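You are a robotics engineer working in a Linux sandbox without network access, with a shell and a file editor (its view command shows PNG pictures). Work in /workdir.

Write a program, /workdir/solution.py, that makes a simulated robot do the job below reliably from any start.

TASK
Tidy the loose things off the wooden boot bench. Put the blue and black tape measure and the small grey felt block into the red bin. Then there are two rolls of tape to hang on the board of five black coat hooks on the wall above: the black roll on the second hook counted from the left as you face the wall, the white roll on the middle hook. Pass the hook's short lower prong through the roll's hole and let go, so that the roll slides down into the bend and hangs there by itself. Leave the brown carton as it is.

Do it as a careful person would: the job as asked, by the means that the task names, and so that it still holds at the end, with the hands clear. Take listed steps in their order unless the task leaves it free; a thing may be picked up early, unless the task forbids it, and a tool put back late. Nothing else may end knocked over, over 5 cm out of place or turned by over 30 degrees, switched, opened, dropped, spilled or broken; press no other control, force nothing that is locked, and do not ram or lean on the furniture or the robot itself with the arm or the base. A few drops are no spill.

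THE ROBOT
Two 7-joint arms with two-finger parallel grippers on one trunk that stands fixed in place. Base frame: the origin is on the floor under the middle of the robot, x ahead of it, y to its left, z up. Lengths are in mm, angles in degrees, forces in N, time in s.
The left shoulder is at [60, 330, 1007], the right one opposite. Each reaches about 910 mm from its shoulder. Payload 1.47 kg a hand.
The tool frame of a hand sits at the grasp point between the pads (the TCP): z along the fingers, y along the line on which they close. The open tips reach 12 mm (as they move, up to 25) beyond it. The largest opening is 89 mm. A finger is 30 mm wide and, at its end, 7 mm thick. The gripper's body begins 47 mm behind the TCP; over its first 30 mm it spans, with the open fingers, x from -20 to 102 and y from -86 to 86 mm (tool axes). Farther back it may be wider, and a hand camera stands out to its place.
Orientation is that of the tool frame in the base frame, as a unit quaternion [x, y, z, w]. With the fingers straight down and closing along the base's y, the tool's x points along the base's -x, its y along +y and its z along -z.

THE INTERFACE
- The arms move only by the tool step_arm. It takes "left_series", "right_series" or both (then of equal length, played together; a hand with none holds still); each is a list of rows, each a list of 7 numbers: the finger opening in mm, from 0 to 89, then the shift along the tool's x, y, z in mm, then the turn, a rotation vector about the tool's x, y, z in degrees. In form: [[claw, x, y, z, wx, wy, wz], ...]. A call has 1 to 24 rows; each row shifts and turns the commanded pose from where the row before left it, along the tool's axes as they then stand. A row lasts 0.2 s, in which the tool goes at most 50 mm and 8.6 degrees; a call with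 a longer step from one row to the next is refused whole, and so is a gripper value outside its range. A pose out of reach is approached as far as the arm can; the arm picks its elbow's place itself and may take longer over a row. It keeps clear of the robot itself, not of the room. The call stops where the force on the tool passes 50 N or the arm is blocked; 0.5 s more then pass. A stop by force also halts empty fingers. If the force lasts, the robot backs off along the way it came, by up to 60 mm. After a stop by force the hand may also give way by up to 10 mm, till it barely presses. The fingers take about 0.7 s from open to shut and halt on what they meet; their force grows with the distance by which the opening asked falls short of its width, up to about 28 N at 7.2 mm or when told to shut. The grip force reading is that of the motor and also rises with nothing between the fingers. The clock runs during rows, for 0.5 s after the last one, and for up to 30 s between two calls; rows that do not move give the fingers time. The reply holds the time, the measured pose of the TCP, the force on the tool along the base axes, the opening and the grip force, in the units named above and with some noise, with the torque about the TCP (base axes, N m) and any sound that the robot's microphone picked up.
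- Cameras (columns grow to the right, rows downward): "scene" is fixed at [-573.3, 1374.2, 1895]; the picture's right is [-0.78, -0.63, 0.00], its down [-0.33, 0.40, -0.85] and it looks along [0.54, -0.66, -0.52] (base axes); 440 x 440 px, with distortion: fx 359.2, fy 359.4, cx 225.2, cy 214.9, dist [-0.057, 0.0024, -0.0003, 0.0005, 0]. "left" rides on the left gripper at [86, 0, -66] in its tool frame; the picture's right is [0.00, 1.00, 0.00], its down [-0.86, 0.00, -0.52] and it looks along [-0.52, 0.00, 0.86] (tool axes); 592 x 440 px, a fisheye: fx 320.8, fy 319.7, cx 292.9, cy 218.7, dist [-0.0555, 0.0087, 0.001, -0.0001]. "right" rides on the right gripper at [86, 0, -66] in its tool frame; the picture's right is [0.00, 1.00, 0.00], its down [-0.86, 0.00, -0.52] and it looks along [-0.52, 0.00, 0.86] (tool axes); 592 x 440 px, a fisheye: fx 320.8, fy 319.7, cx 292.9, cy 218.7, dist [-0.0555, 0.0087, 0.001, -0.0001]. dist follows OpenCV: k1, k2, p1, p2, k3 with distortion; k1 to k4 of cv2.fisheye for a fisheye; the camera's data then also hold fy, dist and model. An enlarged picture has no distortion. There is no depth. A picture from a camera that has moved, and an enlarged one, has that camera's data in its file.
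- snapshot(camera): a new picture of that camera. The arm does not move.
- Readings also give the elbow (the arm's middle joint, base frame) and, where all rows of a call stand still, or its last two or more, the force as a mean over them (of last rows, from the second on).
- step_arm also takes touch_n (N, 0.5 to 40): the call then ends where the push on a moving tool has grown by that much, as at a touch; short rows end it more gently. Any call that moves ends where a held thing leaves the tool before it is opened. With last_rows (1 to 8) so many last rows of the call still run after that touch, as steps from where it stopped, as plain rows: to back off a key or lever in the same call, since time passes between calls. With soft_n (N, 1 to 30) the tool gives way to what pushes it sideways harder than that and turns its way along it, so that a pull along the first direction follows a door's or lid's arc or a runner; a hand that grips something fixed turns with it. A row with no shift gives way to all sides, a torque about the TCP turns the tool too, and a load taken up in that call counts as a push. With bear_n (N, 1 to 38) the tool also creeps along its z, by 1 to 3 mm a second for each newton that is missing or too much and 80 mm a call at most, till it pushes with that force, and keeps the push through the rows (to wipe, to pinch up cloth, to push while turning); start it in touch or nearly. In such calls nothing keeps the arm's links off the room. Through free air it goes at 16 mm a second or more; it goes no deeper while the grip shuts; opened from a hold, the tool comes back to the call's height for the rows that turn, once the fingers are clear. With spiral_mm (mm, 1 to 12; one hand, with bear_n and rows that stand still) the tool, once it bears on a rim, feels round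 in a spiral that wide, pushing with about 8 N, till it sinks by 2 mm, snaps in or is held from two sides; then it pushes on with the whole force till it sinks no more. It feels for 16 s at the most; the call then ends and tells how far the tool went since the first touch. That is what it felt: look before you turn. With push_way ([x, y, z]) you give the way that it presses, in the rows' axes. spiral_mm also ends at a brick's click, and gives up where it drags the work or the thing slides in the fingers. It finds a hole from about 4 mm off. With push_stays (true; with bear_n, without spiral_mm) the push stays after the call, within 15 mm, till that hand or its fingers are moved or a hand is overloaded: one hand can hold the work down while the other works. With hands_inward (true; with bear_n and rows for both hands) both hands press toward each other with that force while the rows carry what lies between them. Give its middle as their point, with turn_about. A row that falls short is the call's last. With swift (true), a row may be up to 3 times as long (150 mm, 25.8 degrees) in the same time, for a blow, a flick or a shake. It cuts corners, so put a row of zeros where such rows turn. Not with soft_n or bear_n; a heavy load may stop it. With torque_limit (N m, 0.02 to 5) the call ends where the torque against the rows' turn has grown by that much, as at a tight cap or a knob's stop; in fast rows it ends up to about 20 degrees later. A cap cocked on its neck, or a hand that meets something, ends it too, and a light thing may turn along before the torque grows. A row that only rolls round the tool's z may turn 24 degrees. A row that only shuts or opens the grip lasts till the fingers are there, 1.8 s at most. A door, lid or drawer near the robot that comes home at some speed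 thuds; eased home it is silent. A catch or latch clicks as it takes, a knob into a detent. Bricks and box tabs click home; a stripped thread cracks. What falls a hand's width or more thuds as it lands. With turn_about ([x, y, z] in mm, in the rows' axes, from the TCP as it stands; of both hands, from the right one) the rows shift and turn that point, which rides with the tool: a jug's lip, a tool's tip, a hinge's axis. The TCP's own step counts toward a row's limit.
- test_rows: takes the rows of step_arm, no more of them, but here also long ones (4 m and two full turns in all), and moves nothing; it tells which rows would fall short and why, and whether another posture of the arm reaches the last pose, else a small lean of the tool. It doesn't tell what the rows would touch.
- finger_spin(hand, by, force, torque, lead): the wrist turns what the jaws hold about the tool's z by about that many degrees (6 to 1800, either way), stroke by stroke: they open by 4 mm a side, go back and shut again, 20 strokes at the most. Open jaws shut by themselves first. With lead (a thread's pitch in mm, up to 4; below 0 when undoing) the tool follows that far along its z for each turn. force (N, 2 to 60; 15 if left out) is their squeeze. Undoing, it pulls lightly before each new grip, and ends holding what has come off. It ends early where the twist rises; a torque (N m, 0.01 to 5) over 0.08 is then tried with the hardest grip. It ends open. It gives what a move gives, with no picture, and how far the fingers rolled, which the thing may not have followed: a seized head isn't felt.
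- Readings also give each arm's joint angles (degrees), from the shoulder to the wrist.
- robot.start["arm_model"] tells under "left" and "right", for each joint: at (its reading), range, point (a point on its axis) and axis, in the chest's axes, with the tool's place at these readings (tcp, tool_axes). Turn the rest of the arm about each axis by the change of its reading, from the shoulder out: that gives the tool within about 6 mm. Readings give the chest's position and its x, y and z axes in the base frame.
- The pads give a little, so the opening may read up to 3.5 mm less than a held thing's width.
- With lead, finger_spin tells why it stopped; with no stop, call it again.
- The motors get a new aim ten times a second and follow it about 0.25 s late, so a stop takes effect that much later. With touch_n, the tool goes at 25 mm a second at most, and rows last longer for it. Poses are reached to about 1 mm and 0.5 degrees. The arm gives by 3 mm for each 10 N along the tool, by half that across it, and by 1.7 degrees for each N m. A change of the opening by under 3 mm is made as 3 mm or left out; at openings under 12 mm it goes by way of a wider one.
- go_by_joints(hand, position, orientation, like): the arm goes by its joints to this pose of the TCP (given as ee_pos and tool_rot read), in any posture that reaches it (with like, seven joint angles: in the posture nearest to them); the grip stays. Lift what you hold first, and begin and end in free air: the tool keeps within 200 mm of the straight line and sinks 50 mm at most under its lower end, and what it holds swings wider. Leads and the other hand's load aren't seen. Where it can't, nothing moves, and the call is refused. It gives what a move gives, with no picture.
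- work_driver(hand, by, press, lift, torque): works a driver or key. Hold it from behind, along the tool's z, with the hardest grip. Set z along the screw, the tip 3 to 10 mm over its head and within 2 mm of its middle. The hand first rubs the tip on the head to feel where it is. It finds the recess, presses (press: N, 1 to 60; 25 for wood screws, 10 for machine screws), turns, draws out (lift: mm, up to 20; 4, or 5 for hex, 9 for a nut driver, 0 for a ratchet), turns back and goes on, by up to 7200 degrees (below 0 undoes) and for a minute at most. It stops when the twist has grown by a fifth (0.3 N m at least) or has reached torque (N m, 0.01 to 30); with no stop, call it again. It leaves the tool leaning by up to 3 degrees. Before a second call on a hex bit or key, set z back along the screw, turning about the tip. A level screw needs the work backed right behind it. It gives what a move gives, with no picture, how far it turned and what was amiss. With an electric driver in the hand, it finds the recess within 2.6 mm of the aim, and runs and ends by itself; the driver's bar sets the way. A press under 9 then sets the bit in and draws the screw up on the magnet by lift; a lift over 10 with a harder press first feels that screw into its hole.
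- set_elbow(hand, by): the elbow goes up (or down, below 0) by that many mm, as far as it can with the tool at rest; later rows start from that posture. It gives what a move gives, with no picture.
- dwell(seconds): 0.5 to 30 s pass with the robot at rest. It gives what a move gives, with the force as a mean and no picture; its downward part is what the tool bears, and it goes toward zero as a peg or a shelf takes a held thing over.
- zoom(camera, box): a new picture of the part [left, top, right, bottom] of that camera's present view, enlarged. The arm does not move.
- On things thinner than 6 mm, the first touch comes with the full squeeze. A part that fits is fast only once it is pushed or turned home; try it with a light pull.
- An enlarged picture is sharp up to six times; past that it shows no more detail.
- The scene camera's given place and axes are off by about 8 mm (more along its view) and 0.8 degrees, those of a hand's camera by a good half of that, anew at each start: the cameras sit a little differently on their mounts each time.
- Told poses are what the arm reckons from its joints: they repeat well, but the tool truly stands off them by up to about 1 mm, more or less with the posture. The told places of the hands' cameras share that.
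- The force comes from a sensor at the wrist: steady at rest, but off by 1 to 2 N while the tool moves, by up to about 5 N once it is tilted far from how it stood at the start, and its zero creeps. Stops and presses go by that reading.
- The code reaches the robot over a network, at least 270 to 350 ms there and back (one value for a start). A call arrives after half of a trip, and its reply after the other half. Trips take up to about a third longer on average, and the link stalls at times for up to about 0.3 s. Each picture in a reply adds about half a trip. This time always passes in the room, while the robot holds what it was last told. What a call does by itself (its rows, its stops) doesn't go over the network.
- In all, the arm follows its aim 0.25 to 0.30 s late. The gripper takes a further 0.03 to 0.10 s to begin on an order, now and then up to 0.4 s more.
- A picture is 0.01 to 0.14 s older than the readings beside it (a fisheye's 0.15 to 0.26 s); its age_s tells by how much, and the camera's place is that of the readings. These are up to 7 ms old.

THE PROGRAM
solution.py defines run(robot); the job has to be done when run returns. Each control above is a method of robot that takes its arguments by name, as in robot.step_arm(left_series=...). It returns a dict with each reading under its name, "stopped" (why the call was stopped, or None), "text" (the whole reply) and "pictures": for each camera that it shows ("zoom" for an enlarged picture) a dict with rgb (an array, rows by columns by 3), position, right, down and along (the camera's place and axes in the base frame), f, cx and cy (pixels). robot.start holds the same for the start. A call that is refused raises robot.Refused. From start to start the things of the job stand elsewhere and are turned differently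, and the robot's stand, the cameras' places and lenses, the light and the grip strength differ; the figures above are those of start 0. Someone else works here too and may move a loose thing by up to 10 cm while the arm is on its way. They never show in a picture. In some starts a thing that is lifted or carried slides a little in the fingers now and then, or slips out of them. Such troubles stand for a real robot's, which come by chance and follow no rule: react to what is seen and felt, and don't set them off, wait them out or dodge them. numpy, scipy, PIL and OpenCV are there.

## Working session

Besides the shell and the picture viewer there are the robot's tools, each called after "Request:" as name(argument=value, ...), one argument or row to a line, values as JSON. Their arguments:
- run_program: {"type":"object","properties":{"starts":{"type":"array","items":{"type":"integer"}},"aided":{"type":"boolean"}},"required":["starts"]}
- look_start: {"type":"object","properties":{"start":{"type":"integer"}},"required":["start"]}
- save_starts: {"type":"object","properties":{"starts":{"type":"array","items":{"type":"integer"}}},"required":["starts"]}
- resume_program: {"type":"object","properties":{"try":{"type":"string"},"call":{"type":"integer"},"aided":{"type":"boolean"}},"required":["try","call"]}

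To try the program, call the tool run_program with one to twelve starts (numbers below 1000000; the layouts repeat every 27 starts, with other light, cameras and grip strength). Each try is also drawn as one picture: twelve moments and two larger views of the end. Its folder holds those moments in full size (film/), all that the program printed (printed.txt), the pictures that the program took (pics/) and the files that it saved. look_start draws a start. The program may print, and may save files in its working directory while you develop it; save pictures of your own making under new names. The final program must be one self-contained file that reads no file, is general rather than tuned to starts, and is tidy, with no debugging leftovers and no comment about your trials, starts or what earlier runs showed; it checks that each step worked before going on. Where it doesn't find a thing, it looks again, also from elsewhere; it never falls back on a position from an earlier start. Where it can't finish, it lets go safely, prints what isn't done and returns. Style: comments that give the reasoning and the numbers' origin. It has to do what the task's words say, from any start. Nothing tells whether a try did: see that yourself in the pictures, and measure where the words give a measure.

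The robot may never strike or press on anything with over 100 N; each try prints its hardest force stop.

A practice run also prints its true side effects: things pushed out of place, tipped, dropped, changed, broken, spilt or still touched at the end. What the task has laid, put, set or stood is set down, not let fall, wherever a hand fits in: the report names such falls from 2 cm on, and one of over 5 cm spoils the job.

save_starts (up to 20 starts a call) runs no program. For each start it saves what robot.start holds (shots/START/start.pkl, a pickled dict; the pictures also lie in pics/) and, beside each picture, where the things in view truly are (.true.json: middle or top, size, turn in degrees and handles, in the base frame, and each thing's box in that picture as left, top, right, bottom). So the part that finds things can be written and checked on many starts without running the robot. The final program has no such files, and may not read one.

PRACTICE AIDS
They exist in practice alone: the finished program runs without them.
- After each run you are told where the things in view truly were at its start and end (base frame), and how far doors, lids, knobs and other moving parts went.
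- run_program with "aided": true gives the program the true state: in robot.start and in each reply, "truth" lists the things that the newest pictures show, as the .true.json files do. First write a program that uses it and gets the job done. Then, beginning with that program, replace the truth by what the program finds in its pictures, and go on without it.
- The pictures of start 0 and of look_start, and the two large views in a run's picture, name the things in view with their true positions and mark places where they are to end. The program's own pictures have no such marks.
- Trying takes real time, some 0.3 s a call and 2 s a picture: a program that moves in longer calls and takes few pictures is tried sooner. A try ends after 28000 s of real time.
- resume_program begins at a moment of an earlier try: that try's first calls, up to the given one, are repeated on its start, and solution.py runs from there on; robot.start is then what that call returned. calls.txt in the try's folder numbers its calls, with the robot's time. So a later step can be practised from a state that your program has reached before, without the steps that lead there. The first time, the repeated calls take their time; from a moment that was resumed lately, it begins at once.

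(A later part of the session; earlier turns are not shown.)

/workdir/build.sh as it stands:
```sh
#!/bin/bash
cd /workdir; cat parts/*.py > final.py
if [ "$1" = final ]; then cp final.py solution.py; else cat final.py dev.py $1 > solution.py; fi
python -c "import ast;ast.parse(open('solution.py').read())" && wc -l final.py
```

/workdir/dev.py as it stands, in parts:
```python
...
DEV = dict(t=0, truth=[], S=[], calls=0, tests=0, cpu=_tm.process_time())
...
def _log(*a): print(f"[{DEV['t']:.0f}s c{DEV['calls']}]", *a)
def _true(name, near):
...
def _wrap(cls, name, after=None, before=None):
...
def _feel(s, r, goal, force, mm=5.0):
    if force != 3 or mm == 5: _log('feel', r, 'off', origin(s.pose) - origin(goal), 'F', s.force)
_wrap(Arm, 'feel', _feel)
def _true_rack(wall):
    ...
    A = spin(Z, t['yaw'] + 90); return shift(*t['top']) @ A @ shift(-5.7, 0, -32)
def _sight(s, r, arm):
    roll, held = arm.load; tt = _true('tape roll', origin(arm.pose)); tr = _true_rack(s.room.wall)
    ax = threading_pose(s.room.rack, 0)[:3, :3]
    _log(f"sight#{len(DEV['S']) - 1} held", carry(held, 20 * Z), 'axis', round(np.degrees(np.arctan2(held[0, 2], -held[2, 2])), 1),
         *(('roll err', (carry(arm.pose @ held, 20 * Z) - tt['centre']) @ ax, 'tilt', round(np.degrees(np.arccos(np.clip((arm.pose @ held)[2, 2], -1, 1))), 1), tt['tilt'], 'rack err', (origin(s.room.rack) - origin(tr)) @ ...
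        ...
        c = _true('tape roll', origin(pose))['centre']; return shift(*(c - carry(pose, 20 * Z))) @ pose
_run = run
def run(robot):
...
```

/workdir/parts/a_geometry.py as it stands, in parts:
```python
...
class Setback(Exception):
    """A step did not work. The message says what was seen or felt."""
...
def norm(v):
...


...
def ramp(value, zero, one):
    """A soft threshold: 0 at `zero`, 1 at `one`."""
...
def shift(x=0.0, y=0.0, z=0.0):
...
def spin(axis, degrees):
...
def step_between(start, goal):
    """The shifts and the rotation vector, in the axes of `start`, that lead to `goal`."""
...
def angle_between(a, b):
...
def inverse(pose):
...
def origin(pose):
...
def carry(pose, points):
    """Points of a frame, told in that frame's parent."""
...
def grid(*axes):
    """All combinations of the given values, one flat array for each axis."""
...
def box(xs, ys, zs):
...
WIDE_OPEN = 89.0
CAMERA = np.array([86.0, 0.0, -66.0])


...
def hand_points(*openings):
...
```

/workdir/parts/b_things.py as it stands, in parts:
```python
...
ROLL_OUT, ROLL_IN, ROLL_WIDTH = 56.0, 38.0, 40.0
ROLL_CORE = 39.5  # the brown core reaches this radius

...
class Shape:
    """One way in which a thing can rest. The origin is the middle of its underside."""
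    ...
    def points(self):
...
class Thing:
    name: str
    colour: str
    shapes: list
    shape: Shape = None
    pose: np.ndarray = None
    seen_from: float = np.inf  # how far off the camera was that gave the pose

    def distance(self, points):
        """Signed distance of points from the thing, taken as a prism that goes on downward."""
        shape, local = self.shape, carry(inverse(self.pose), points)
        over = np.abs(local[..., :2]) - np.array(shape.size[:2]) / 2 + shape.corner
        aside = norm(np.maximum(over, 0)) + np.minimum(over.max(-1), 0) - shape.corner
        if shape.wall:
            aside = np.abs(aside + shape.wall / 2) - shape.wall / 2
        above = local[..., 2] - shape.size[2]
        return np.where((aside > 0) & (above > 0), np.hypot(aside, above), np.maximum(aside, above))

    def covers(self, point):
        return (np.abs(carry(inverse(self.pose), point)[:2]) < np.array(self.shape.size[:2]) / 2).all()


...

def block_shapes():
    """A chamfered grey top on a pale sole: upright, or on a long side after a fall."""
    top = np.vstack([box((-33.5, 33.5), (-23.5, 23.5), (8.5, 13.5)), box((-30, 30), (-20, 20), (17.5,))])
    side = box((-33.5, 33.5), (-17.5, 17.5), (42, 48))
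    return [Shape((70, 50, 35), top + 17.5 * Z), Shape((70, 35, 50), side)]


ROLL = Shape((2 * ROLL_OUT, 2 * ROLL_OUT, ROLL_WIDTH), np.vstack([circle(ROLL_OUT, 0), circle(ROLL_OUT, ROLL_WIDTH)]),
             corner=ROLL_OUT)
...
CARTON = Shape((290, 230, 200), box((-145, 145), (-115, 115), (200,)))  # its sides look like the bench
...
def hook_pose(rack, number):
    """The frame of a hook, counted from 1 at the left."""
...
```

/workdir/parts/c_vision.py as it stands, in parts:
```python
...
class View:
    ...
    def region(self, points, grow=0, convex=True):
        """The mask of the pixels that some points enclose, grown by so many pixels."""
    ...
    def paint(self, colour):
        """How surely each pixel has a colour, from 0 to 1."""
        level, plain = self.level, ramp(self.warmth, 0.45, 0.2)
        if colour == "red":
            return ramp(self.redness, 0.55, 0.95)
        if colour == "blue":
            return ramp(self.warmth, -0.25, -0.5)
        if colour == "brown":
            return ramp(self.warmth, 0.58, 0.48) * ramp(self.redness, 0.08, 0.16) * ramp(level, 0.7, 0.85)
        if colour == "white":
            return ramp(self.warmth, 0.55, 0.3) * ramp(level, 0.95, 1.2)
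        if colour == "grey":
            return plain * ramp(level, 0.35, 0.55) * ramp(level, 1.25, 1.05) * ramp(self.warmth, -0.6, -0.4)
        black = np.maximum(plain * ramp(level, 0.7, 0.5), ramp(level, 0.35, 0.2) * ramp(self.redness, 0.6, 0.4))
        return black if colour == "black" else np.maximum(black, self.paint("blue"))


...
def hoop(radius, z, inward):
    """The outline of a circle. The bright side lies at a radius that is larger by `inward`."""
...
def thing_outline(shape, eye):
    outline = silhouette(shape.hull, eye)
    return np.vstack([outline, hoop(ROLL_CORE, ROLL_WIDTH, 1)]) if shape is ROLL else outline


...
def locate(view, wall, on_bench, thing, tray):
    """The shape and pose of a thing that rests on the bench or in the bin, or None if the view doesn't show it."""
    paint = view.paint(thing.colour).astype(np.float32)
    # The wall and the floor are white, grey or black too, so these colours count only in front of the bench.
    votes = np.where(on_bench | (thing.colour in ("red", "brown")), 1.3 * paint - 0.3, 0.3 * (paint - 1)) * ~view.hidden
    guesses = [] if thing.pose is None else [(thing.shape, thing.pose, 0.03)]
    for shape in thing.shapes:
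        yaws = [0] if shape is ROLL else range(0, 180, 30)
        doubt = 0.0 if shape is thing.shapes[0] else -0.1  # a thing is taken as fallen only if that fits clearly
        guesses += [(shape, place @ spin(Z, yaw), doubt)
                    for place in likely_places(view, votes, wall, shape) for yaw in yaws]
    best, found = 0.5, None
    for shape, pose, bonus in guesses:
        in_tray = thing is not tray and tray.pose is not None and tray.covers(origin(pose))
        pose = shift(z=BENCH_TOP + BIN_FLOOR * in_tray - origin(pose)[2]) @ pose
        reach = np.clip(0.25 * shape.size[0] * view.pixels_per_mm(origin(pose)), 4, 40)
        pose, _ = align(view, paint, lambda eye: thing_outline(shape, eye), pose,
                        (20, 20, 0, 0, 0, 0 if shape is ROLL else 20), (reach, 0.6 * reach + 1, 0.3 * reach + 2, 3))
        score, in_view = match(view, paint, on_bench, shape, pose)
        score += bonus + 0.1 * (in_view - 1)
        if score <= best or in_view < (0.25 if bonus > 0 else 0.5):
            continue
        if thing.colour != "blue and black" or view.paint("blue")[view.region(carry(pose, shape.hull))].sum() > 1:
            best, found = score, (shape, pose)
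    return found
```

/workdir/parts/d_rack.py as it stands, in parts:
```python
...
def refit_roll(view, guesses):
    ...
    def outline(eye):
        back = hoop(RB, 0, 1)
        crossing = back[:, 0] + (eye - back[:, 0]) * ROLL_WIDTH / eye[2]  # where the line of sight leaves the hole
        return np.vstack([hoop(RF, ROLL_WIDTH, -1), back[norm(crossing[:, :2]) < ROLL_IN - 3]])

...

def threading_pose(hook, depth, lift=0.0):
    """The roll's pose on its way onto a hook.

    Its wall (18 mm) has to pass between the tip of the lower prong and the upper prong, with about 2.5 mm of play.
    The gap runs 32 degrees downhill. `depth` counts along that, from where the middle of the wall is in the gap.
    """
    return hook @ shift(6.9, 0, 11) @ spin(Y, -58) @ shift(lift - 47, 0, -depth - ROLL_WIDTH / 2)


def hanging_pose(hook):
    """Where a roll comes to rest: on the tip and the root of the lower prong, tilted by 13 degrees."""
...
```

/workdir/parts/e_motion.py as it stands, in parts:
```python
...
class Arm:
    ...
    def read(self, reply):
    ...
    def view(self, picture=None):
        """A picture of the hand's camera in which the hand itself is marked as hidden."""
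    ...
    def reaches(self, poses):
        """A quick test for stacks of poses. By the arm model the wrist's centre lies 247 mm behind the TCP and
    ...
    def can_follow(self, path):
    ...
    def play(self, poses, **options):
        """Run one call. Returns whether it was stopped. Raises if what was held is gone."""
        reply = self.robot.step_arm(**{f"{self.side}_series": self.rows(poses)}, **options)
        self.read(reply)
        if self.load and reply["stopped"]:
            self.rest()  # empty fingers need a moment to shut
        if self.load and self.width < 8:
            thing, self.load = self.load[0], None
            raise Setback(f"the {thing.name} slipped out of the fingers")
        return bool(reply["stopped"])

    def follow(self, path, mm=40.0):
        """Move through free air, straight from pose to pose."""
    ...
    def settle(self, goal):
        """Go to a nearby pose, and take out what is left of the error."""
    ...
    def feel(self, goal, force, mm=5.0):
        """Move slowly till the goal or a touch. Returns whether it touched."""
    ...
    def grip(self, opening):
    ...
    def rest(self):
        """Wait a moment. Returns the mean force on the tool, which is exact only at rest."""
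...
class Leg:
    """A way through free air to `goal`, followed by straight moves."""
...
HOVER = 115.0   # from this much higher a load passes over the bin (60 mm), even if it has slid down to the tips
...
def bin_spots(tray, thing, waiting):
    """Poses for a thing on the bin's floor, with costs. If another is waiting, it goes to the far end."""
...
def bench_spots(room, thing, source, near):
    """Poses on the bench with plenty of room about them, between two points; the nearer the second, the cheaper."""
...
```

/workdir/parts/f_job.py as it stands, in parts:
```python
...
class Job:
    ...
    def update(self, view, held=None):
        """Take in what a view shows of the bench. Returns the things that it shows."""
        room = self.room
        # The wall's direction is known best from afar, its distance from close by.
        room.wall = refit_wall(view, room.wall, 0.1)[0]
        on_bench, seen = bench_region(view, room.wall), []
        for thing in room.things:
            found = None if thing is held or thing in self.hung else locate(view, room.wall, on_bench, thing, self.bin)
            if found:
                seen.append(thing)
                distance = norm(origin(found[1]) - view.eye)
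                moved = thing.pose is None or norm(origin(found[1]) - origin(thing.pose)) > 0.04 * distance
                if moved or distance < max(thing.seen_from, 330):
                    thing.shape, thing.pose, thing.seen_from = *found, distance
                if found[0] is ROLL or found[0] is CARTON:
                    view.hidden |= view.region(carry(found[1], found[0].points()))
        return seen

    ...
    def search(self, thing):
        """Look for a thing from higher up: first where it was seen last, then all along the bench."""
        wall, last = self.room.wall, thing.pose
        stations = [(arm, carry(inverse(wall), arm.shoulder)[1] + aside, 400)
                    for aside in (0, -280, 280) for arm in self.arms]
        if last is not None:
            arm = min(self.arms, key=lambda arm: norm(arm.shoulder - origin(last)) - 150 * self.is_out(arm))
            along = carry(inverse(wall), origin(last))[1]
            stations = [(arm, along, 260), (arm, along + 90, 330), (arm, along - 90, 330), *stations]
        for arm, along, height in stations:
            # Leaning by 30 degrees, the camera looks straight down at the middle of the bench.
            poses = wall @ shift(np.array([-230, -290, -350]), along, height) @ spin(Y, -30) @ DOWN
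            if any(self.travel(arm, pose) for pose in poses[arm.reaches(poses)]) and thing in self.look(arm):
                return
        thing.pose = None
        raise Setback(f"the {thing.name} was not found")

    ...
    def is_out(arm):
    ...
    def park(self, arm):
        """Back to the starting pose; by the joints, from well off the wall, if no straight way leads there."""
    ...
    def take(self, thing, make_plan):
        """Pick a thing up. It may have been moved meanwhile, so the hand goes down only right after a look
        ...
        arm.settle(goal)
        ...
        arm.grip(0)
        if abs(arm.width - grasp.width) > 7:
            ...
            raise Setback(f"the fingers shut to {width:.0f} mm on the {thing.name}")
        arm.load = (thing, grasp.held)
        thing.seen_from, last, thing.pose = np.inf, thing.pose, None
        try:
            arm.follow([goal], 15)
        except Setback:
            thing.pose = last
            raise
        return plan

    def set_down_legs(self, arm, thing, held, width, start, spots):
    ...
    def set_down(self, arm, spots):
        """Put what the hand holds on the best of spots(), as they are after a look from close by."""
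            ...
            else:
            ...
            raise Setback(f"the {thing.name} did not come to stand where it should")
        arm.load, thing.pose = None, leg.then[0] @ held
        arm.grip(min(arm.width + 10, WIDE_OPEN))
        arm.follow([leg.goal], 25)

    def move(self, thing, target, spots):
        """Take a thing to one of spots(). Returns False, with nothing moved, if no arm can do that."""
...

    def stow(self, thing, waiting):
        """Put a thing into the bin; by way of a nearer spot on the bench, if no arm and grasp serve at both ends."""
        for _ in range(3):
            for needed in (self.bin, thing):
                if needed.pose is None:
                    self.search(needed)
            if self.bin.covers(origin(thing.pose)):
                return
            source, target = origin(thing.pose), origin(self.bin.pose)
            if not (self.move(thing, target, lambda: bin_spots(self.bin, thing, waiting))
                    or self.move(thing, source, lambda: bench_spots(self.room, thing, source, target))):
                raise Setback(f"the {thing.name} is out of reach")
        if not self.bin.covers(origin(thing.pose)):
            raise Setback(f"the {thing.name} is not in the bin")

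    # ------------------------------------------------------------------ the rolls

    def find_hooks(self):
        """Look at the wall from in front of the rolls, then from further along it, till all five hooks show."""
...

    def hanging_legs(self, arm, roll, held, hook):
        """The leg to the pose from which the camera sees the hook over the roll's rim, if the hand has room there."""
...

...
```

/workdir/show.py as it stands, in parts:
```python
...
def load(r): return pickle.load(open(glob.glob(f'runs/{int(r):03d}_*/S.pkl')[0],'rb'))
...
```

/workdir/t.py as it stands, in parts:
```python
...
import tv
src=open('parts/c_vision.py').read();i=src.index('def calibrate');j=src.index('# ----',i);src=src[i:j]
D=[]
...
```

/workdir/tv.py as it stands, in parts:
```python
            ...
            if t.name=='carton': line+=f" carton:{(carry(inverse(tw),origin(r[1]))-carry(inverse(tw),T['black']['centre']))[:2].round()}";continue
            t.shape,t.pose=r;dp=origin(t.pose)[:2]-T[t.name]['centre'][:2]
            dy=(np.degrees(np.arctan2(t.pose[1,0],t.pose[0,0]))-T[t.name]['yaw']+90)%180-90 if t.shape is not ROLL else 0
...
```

View /workdir/view/a.png

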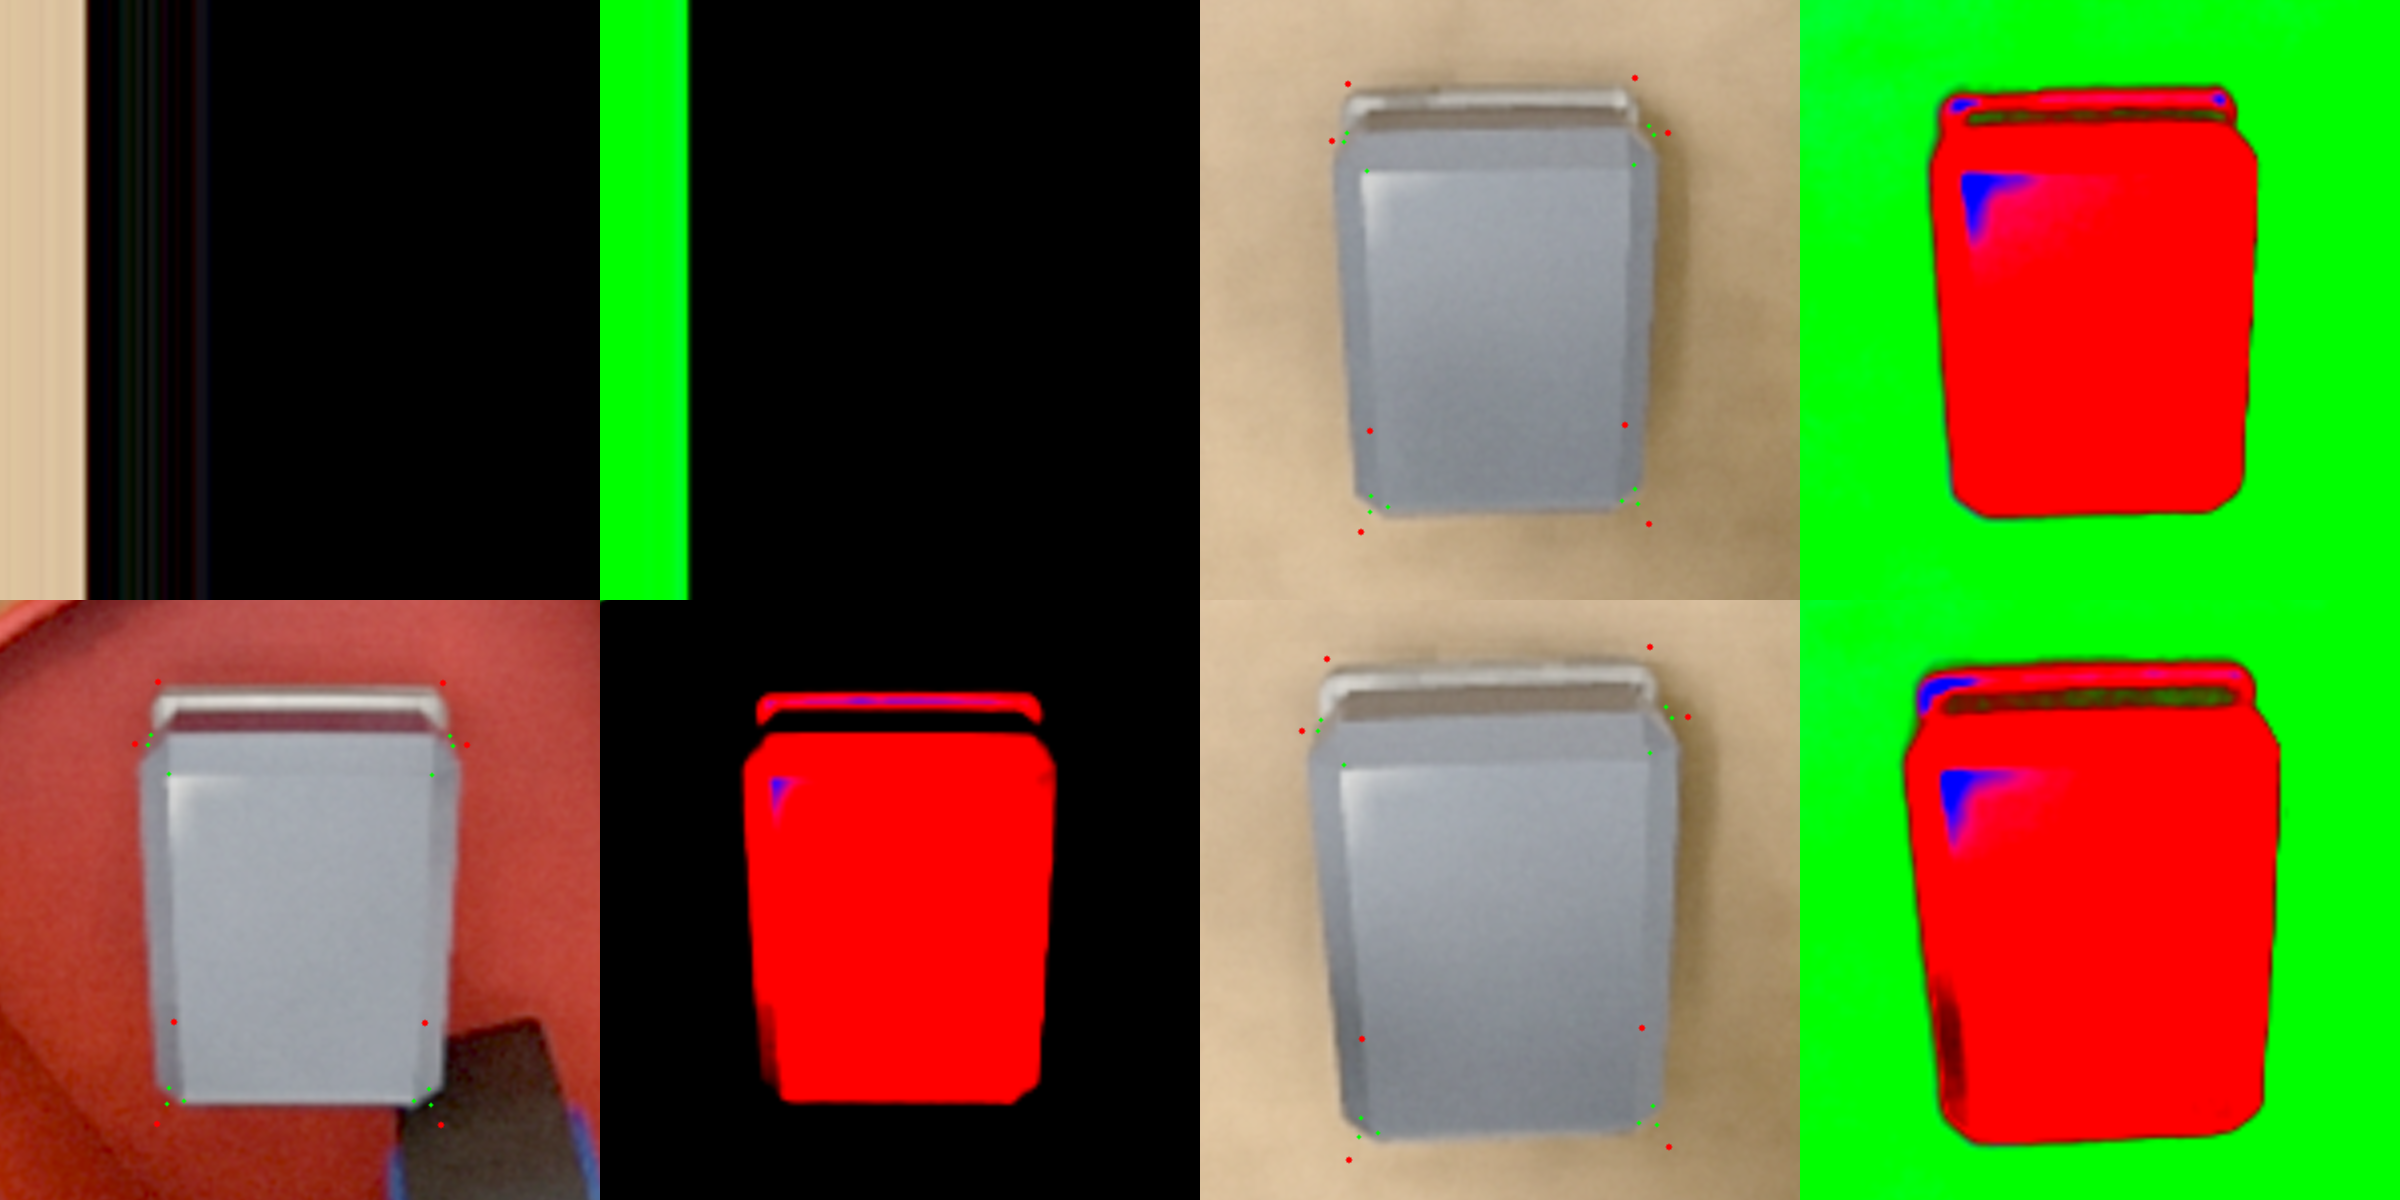

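```bash
cd /workdir && python - <<'E'
def sub(path, pairs):
    s=open(path).read()
    for a,b in pairs:
        assert s.count(a)==1,(path,a,s.count(a))
        s=s.replace(a,b)
    open(path,'w').write(s)
sub('parts/a_geometry.py',[("CAMERA = np.array([86.0, 0.0, -66.0])\n","")])
s=open('parts/b_things.py').read()
a=s.index("def block_shapes");b=s.index("ROLL = Shape")
s=s[:a]+'''def block_shapes():
    """A chamfered box: upright, or on a long side after a fall."""
    hull = np.vstack([box((-35, 35), (-21, 21), (-13.5, 13.5)), box((-31, 31), (-25, 25), (-13.5, 13.5)),
                      box((-31, 31), (-21, 21), (-17.5, 17.5))])
    return [Shape((70, 50, 35), hull + 17.5 * Z), Shape((70, 35, 50), carry(shift(z=25) @ spin(X, 90), hull))]


'''+s[b:]
open('parts/b_things.py','w').write(s)
sub('parts/b_things.py',[("ROLL_CORE = 39.5 ","ROLL_CORE = 39.2 "),
 ("    seen_from: float = np.inf  # how far off the camera was that gave the pose\n",
  "    seen_from: float = np.inf      # how far off the camera was that gave the pose\n    last_place: np.ndarray = None  # where a search for it begins\n")])
sub('parts/c_vision.py',[("ramp(level, 1.25, 1.05)","ramp(level, 1.45, 1.25)"),
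 ('''"""The shape and pose of a thing that rests on the bench or in the bin, or None if the view doesn't show it."""''',
  '''"""The shape and pose of a thing that rests on the bench or in the bin, and the share of it in view; or None."""'''),
 ("best, found = score, (shape, pose)","best, found = score, (shape, pose, in_view)")])
sub('parts/d_rack.py',[("hoop(RB, 0, 1)","hoop(ROLL_IN - 0.3, 0, 1)  # the hole is a polygon inside its nominal circle"),("hoop(RF,","hoop(ROLL_CORE,"),
 ("def threading_pose(hook, depth, lift=0.0):","def threading_pose(hook, depth, lift=0.0, aside=0.0):"),
 ("hook @ shift(6.9, 0, 11) @ spin(Y, -58) @ shift(lift - 47, 0, -depth - ROLL_WIDTH / 2)","hook @ shift(6.5, 0, 10.4) @ spin(Y, -58) @ shift(lift - 47, aside, -depth - ROLL_WIDTH / 2)")])
s=open('parts/d_rack.py').read()
s=s.replace("def threading_pose",'''# Depths on the way onto a hook. Its tip is met at -20; from 5 on the roll can't slide off it; at 12 it meets the root.
SIGHTING, READY, NEAR, SECURE, HOME = -90.0, -55.0, -31.0, 5.0, 11.5
SIGHTING_LIFT = -70.0  # this much lower, the camera sees the whole hook over the roll's rim
RELEASE = 50.0         # the opening in which the roll can swing down without touching a finger


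def threading_pose''')
open('parts/d_rack.py','w').write(s)
sub('parts/e_motion.py',[('''            thing, self.load = self.load[0], None
''','''            thing, self.load = self.load[0], None
            thing.last_place = origin(self.pose)
''')])
sub('parts/f_job.py',[('''            if found:
                seen.append(thing)
                distance = norm(origin(found[1]) - view.eye)
                moved = thing.pose is None or norm(origin(found[1]) - origin(thing.pose)) > 0.04 * distance
                if moved or distance < max(thing.seen_from, 330):
                    thing.shape, thing.pose, thing.seen_from = *found, distance
                if found[0] is ROLL or found[0] is CARTON:
                    view.hidden |= view.region(carry(found[1], found[0].points()))
''','''            if not found:
                continue
            seen.append(thing)
            shape, pose, in_view = found
            distance = norm(origin(pose) - view.eye) / in_view ** 2  # a partial view counts as a distant one
            moved = thing.pose is None or norm(origin(pose) - origin(thing.pose)) > 0.04 * distance
            if moved or distance < max(thing.seen_from, 330):
                thing.shape, thing.pose, thing.seen_from, thing.last_place = shape, pose, distance, origin(pose)
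            if shape is ROLL or shape is CARTON:
                view.hidden |= view.region(carry(pose, shape.points()))
'''),
("wall, last = self.room.wall, thing.pose","wall, last = self.room.wall, thing.last_place"),
("norm(arm.shoulder - origin(last)) - 150","norm(arm.shoulder - last) - 150"),
("carry(inverse(wall), origin(last))[1]","carry(inverse(wall), last)[1]"),
('''        arm.load = (thing, grasp.held)
        thing.seen_from, last, thing.pose = np.inf, thing.pose, None
        try:
            arm.follow([goal], 15)
        except Setback:
            thing.pose = last
            raise
        return plan
''','''        arm.load, thing.pose = (thing, grasp.held), None
        arm.follow([goal], 15)
        return plan
'''),
('''        arm.load, thing.pose = None, leg.then[0] @ held
''','''        arm.load, thing.pose, thing.seen_from = None, leg.then[0] @ held, np.inf
        thing.last_place = origin(thing.pose)
'''),
])
s=open('parts/f_job.py').read()
a=s.index("    def stow(");b=s.index("    # ------------------------------------------------------------------ the rolls")
s=s[:a]+'''    def stow(self, thing, waiting):
        """Put a thing into the bin; by way of a nearer spot on the bench, if no arm and grasp serve at both ends."""
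        for _ in range(3):
            for needed in (self.bin, thing):
                if needed.pose is None:
                    self.search(needed)
            source, target = origin(thing.pose), origin(self.bin.pose)
            self.move(thing, target, lambda: bin_spots(self.bin, thing, waiting))
            if self.bin.covers(origin(thing.pose)):
                return
            if not self.move(thing, source, lambda: bench_spots(self.room, thing, source, target)):
                break
        raise Setback(f"the {thing.name} could not be brought to the bin")

'''+s[b:]
a=s.index("    def hanging_legs(")
s=s[:a]+'''    def hanging_legs(self, arm, held, hook):
        """The leg to the pose from which the camera sees the hook over the roll's rim, if the hand has room there."""
        poses = np.array([threading_pose(hook, SIGHTING, SIGHTING_LIFT), threading_pose(hook, READY),
                          threading_pose(hook, HOME + 4)]) @ inverse(held)
        hand = carry(poses[-1], hand_points(RELEASE))
        if arm.reaches(poses).all() and all(other.distance(hand).min() > 10 for other in self.hung):
            yield Leg(poses[0], np.vstack([hand_points(25), carry(held, ROLL.points())]), tuple(poses[1:]))

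    def measure_grip(self, arm):
        """Take a picture and find in it how the roll sits in the fingers: it can pivot there, and slide out."""
        (roll, held), view = arm.load, arm.view()
        pivot, slide = grid(np.arange(-45, 46, 3), np.arange(-24, 25, 2))
        pose, support = refit_roll(view, arm.pose @ spin(Y, pivot) @ held @ shift(z=slide))
        if support < 0.3:
            raise Setback(f"the {roll.name} could not be made out in the fingers")
        arm.load = roll, inverse(arm.pose) @ pose
        for ring in (pose, *(other.pose for other in self.hung)):
            view.hidden |= view.region(carry(ring, ROLL.hull), 4)
        return view

    def aim(self, arm, number):
        """Line the roll up with the gap. Roll and hooks are measured in one picture, so the camera's error cancels."""
        for doubt in (8, 4, 4, 4, 4):
            rack, shares = refit_rack(self.measure_grip(arm), self.room.rack, doubt)
            if shares.sum() < 1:
                self.room.rack = None
                raise Setback("the hooks could not be made out from close by")
            self.room.rack, hook, to_tool = rack, hook_pose(rack, number), inverse(arm.load[1])
            goal = threading_pose(hook, READY) @ to_tool
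            if not arm.can_follow([goal, threading_pose(hook, HOME) @ to_tool]):
                raise Setback("the hook is out of reach, as the roll now sits in the fingers")
            lined_up = norm(origin(goal) - origin(arm.pose)) < 2 and angle_between(goal, arm.pose) < 2
            arm.settle(goal)
            if lined_up:
                return hook
        raise Setback("the roll could not be lined up with the hook")

    def thread(self, arm, hook):
        """Slide the roll onto the lower prong. Returns whether a picture shows it far enough on.

        Forces are exact only at rest, and from about 6 N the roll pivots in the fingers. So it goes in steps too
        short to build up that force, and after each step it gives way to what it touches.
        """
        to_tool, axes, free = inverse(arm.load[1]), threading_pose(hook, 0)[:3, :3], arm.rest()
        depth, lift, aside = NEAR, 0.0, 0.0
        if arm.feel(threading_pose(hook, depth) @ to_tool, 4):
            return False
        for _ in range(45):
            up, left, back = push = (arm.rest() - free) @ axes
            touching = norm(push) > 1.0
            if depth >= (SECURE + 2 if touching else HOME) or abs(lift) > 6:
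                break
            if touching:  # the upper prong pushes down; anything else is the lower prong's tip
                lift += -0.7 if up < -0.3 * norm(push) else 0.7
                aside += 0.7 * left / norm(push)
                depth -= 1.5 * (back > 1.5)
            else:
                depth += 2.5
            arm.play([threading_pose(hook, depth, lift, aside) @ to_tool])
        self.measure_grip(arm)
        top = carry(inverse(threading_pose(hook, 0)) @ arm.pose @ arm.load[1], np.array([47.0, 0, 0]))
        return -top[2] >= SECURE and abs(top[0] - 47) < 8

    def hangs(self, view, roll, number):
        """Whether a view shows a roll at rest on the lower prong of its hook."""
        resting = hanging_pose(hook_pose(self.room.rack, number))
        pose, support = refit_roll(view, resting @ shift(*grid(*[np.arange(-9, 10, 3)] * 3)))
        return support > 0.3 and norm(carry(inverse(resting) @ pose, np.array([47.0, 0, 20])) - (47, 0, 20)) < 10

    def hang(self, roll, number):
        if self.room.rack is None:
            self.find_hooks()
        hook = hook_pose(self.room.rack, number)
        plan = self.take(roll, lambda: self.plan(roll, origin(hook), lambda arm, grasp: self.hanging_legs(
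            arm, grasp.held, hook)))
        arm, lookout = plan.arm, plan.delivery[-1]
        arm.follow(plan.delivery, 30)
        try:
            for _ in range(3):
                if self.thread(arm, self.aim(arm, number)):
                    break
                self.back_off(arm)
            else:
                raise Setback(f"the {roll.name} did not go over the prong")
            arm.load = None
            arm.grip(arm.width + 10)  # in two stages, so that it sinks between the pads instead of dropping
            arm.grip(RELEASE)
        except Setback:
            if arm.load:  # if it slipped out instead, it may have landed on the prong
                raise
        self.back_off(arm)
        arm.follow([lookout], 25)
        arm.grip(WIDE_OPEN)
        if not self.hangs(arm.view(), roll, number):
            raise Setback(f"the {roll.name} does not hang on its hook")
        roll.pose = hanging_pose(hook_pose(self.room.rack, number))
        self.hung.append(roll)

    # ------------------------------------------------------------------ setbacks

    def back_off(self, arm):
        """Get a hand clear: up from the bench, or back from the hooks the way it came in."""
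        wall = self.room.wall
        x, _, z = carry(inverse(wall), origin(arm.pose))
        if z < HOVER:
            arm.follow([shift(z=HOVER + 25 - z) @ arm.pose], 20)
        elif z > 750 and x > -140:
            way = threading_pose(wall, 0)[:3, 2] if arm.load else -arm.pose[:3, 2]
            arm.follow([shift(*way * (140 + x) / abs(way @ wall[:3, 0])) @ arm.pose], 6)

    def recover(self):
        """Get both hands clear and empty: what is still held is set down on the bench."""
        for arm in self.arms if self.room.wall is not None else ():
            self.back_off(arm)
            if arm.load:
                thing, here = arm.load[0], origin(arm.pose)
                self.set_down(arm, lambda: bench_spots(self.room, thing, here, here))

    def attempt(self, step, tries=5):
        """Try a step till it works, each time with clear and empty hands. Returns whether it did."""
        for _ in range(tries):
            try:
                self.recover()
                step()
                return True
            except Setback as setback:
                print(f"Setback: {setback}.")
        return False

    def park_both(self):
        for arm in self.arms:
            if self.is_out(arm):
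                self.park(arm)


def run(robot):
    job = Job(robot)
    if not job.attempt(job.first_look, tries=1):
        print("Not done: nothing was touched.")
        return
    steps = {"the tape measure into the bin": lambda: job.stow(job.measure, job.block),
             "the felt block into the bin": lambda: job.stow(job.block, None),
             "the black roll onto the second hook": lambda: job.hang(job.black, 2),
             "the white roll onto the middle hook": lambda: job.hang(job.white, 3),
             "the hands clear and empty": job.park_both}
    missing = [name for name, step in steps.items() if not job.attempt(step)]
    print("Not done: " + "; ".join(missing) + "." if missing else "Done.")
'''
open('parts/f_job.py','w').write(s)
# dev wrapper
s=open('dev.py').read()
a=s.index("def _sight(");b=s.index("_run = run")
s=s[:a]+'''def _mg(s, r, arm):
    roll, held = arm.load; tt = _true('tape roll', origin(arm.pose))
    ax = threading_pose(s.room.wall, 0)[:3, :3]
    _log(f"grip#{len(DEV['S']) - 1} held", carry(held, 20 * Z), 'axis', round(np.degrees(np.arctan2(held[0, 2], -held[2, 2])), 1), 'sup', DEV['sup'],
         *(('roll err', (carry(arm.pose @ held, 20 * Z) - tt['centre']) @ ax, 'tilt', round(np.degrees(np.arccos(np.clip((arm.pose @ held)[2, 2], -1, 1))), 1), tt['tilt']) if tt else ()))
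_wrap(Job, 'measure_grip', _mg)
_rr, _rk = refit_roll, refit_rack
def refit_roll(view, g):
    p, sup = _rr(view, g); DEV['sup'] = round(sup, 2); DEV['roll'] = p; return p, sup
def refit_rack(view, rack, doubt):
    r, sh = _rk(view, rack, doubt); tr = _true_rack(None)
    _log('rack', (sh * 100).round(), 'moved', origin(r) - origin(rack), *(('err', (origin(r) - origin(tr)) @ threading_pose(r, 0)[:3, :3]) if tr is not None else ()))
    return r, sh
def _hangs(s, r, view, roll, n):
    _log('hangs', roll.name, r, 'sup', DEV['sup'], step_between(hanging_pose(hook_pose(s.room.rack, n)), DEV['roll']))
_wrap(Job, 'hangs', _hangs)
def _t0(s, arm, hook): DEV['th'] = []; DEV['hook'] = hook
def _rest(s, f):
    if DEV.get('th') is not None and s.load: DEV['th'].append((carry(inverse(threading_pose(DEV['hook'], 0)) @ s.pose @ s.load[1], np.array([47., 0, 0])) - (47, 0, 0), f @ threading_pose(DEV['hook'], 0)[:3, :3]))
_wrap(Arm, 'rest', _rest)
def _t1(s, r, arm, hook):
    T = DEV['th']; DEV['th'] = None
    _log('thread', r, len(T), ' '.join(f"{-p[2]:.0f}/{p[0]:.1f}:{(f - T[0][1]).round(1).tolist()}".replace(' ', '') for k, (p, f) in enumerate(T) if norm(f - T[0][1]) > 0.7 or k == len(T) - 1))
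_wrap(Job, 'thread', _t1, _t0)
'''+s[b:]
s=s.replace("if force != 3 or mm == 5: _log(","if 1: _log(")
open('dev.py','w').write(s)
s=open('tv.py').read().replace("t.shape,t.pose=r;","t.shape,t.pose=r[:2];");open('tv.py','w').write(s)
E
./build.sh && python tv.py 0 27 | tail -34
```

```text
1283 final.py
0 wall 0.4 -0.06 | bin:5/0 black:3 white:4 tm:2/-0 block:3/0 carton:- | bin:4/-1 black:- white:4 tm:5/9 block:4/7 carton:- | 1.3
1 wall -1.0 0.03 | bin:4/-0 black:5 white:4 tm:7/-9 block:4/-1 carton:[-87. 395.] | bin:2/0 black:3 white:2 tm:1/-1 block:2/-2 carton:[-79. 399.] | 1.1
2 wall 1.1 0.08 | bin:4/-1 black:3 white:1 tm:2/-7 block:1/-1 carton:[-86. 397.] | bin:3/-0 black:0 white:2 tm:1/3 block:3/-1 carton:- | 1.0
3 wall 5.7 -0.03 | bin:5/-1 black:3 white:5 tm:4/4 block:5/1 carton:[-81. 397.] | bin:3/-1 black:4 white:1 tm:1/-0 block:1/2 carton:- | 1.2
4 wall -0.3 -0.18 | bin:1/-1 black:2 white:1 tm:3/1 block:1/-1 carton:[-85. 396.] | bin:6/0 black:9 white:6 tm:4/1 block:7/3 carton:- | 1.1
5 wall 1.1 -0.04 | bin:7/1 black:4 white:5 tm:8/-2 block:7/1 carton:[-85. 400.] | bin:4/-0 black:4 white:1 tm:2/-0 block:2/-0 carton:[-77. 395.] | 1.3
6 wall 6.5 -0.06 | bin:3/-1 black:3 white:5 tm:4/3 block:4/-0 carton:[-81. 398.] | bin:11/-0 black:9 white:6 tm:6/-3 block:3/-1 carton:- | 1.1
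7 wall 3.1 -0.06 | bin:5/1 black:3 white:4 tm:7/4 block:4/-1 carton:[-85. 395.] | bin:4/0 black:10 white:4 tm:5/6 block:2/-0 carton:- | 1.1
8 wall 4.5 -0.07 | bin:3/0 black:2 white:4 tm:4/1 block:3/-0 carton:[-83. 396.] | bin:3/-0 black:6 white:4 tm:2/-6 block:4/-1 carton:- | 1.1
9 wall 9.5 -0.15 | bin:5/0 black:5 white:7 tm:6/4 block:6/0 carton:[-78. 399.] | bin:7/0 black:8 white:7 tm:6/4 block:7/-1 carton:- | 1.2
10 wall -2.2 0.01 | bin:3/2 black:6 white:3 tm:4/-1 block:4/-1 carton:[-88. 396.] | bin:5/-0 black:5 white:4 tm:4/4 block:4/-4 carton:- | 1.1
11 wall 1.7 0.11 | bin:2/2 black:1 white:4 tm:3/-14 block:3/-3 carton:[-85. 397.] | bin:5/-0 black:2 white:4 tm:5/0 block:4/-1 carton:[-76. 400.] | 1.3
12 wall 3.0 0.12 | bin:4/1 black:1 white:2 tm:3/-2 block:1/-2 carton:- | bin:6/-0 black:- white:8 tm:9/0 block:18/86 carton:- | 1.3
13 wall -1.4 0.29 | bin:1/2 black:6 white:3 tm:3/-13 block:3/0 carton:[-91. 397.] | bin:3/0 black:3 white:2 tm:3/3 block:2/-0 carton:- | 1.2
14 wall -6.6 -0.30 | bin:18/1 black:15 white:13 tm:14/8 block:13/-3 carton:[-86. 385.] | bin:7/-0 black:5 white:5 tm:5/-2 block:4/6 carton:- | 1.0
15 wall 3.2 0.15 | bin:2/-0 black:2 white:1 tm:2/3 block:2/-1 carton:- | bin:4/-0 black:- white:2 tm:2/-1 block:2/-5 carton:- | 1.1
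16 wall -1.1 0.06 | bin:2/1 black:3 white:2 tm:4/6 block:2/0 carton:[-90. 398.] | bin:7/-0 black:9 white:3 tm:5/-7 block:4/-14 carton:- | 1.5
17 wall -0.9 -0.03 | bin:8/2 black:7 white:4 tm:11/-15 block:6/-1 carton:[-84. 399.] | bin:2/0 black:6 white:1 tm:3/-0 block:3/1 carton:[-81. 395.] | 1.0
18 wall 2.8 -0.06 | bin:2/1 black:3 white:2 tm:3/-8 block:1/-0 carton:[-83. 399.] | bin:5/-0 black:2 white:4 tm:3/-2 block:4/3 carton:- | 1.1
19 wall 0.6 0.03 | bin:9/-1 black:6 white:6 tm:6/-0 block:6/0 carton:[-86. 392.] | bin:1/-0 black:2 white:2 tm:2/-1 block:3/-2 carton:- | 1.2
20 wall 2.3 0.05 | bin:4/-1 black:3 white:2 tm:6/-7 block:3/-1 carton:[-83. 397.] | bin:6/1 black:7 white:3 tm:3/3 block:1/0 carton:[-78. 392.] | 1.1
21 wall 9.9 -0.09 | bin:4/-0 black:0 white:3 tm:3/-10 block:2/-1 carton:[-85. 397.] | bin:8/-0 black:8 white:7 tm:8/0 block:7/-1 carton:- | 1.2
22 wall 2.5 -0.10 | bin:- black:5 white:3 tm:- block:4/-8 carton:[-88. 405.] | bin:4/-1 black:7 white:4 tm:3/4 block:4/-1 carton:[-105.  361.] | 1.6
23 wall 4.2 -0.10 | bin:3/-0 black:2 white:3 tm:4/1 block:2/1 carton:[-80. 399.] | bin:6/-0 black:7 white:4 tm:6/-11 block:3/1 carton:- | 1.1
24 wall 9.6 0.14 | bin:8/1 black:6 white:7 tm:6/0 block:6/-0 carton:[-80. 397.] | bin:4/0 black:7 white:5 tm:6/-0 block:5/-0 carton:- | 1.2
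25 wall -4.9 -0.03 | bin:5/1 black:9 white:5 tm:10/-8 block:6/1 carton:[-91. 398.] | bin:6/0 black:4 white:5 tm:8/2 block:4/1 carton:- | 1.1
26 wall -1.6 0.15 | bin:2/-2 black:2 white:1 tm:3/4 block:1/-0 carton:[-86. 397.] | bin:2/-0 black:4 white:1 tm:2/-0 block:3/1 carton:[-84. 398.] | 1.2
wall [ 1.92 -0.01] [3.97 0.12]
bin 53 [ 1.33 -1.5  -0.03] [4.1  2.03 0.58]
black 51 [-1.24 -1.47  0.  ] [3.88 2.68 0.  ]
white 54 [ 0.24 -0.7   0.  ] [3.82 1.87 0.  ]
tm 53 [ 1.32 -0.03 -0.08] [3.98 2.97 4.31]
block 54 [ 0.38 -0.18 -0.41] [3.63 1.96 1.17]
```

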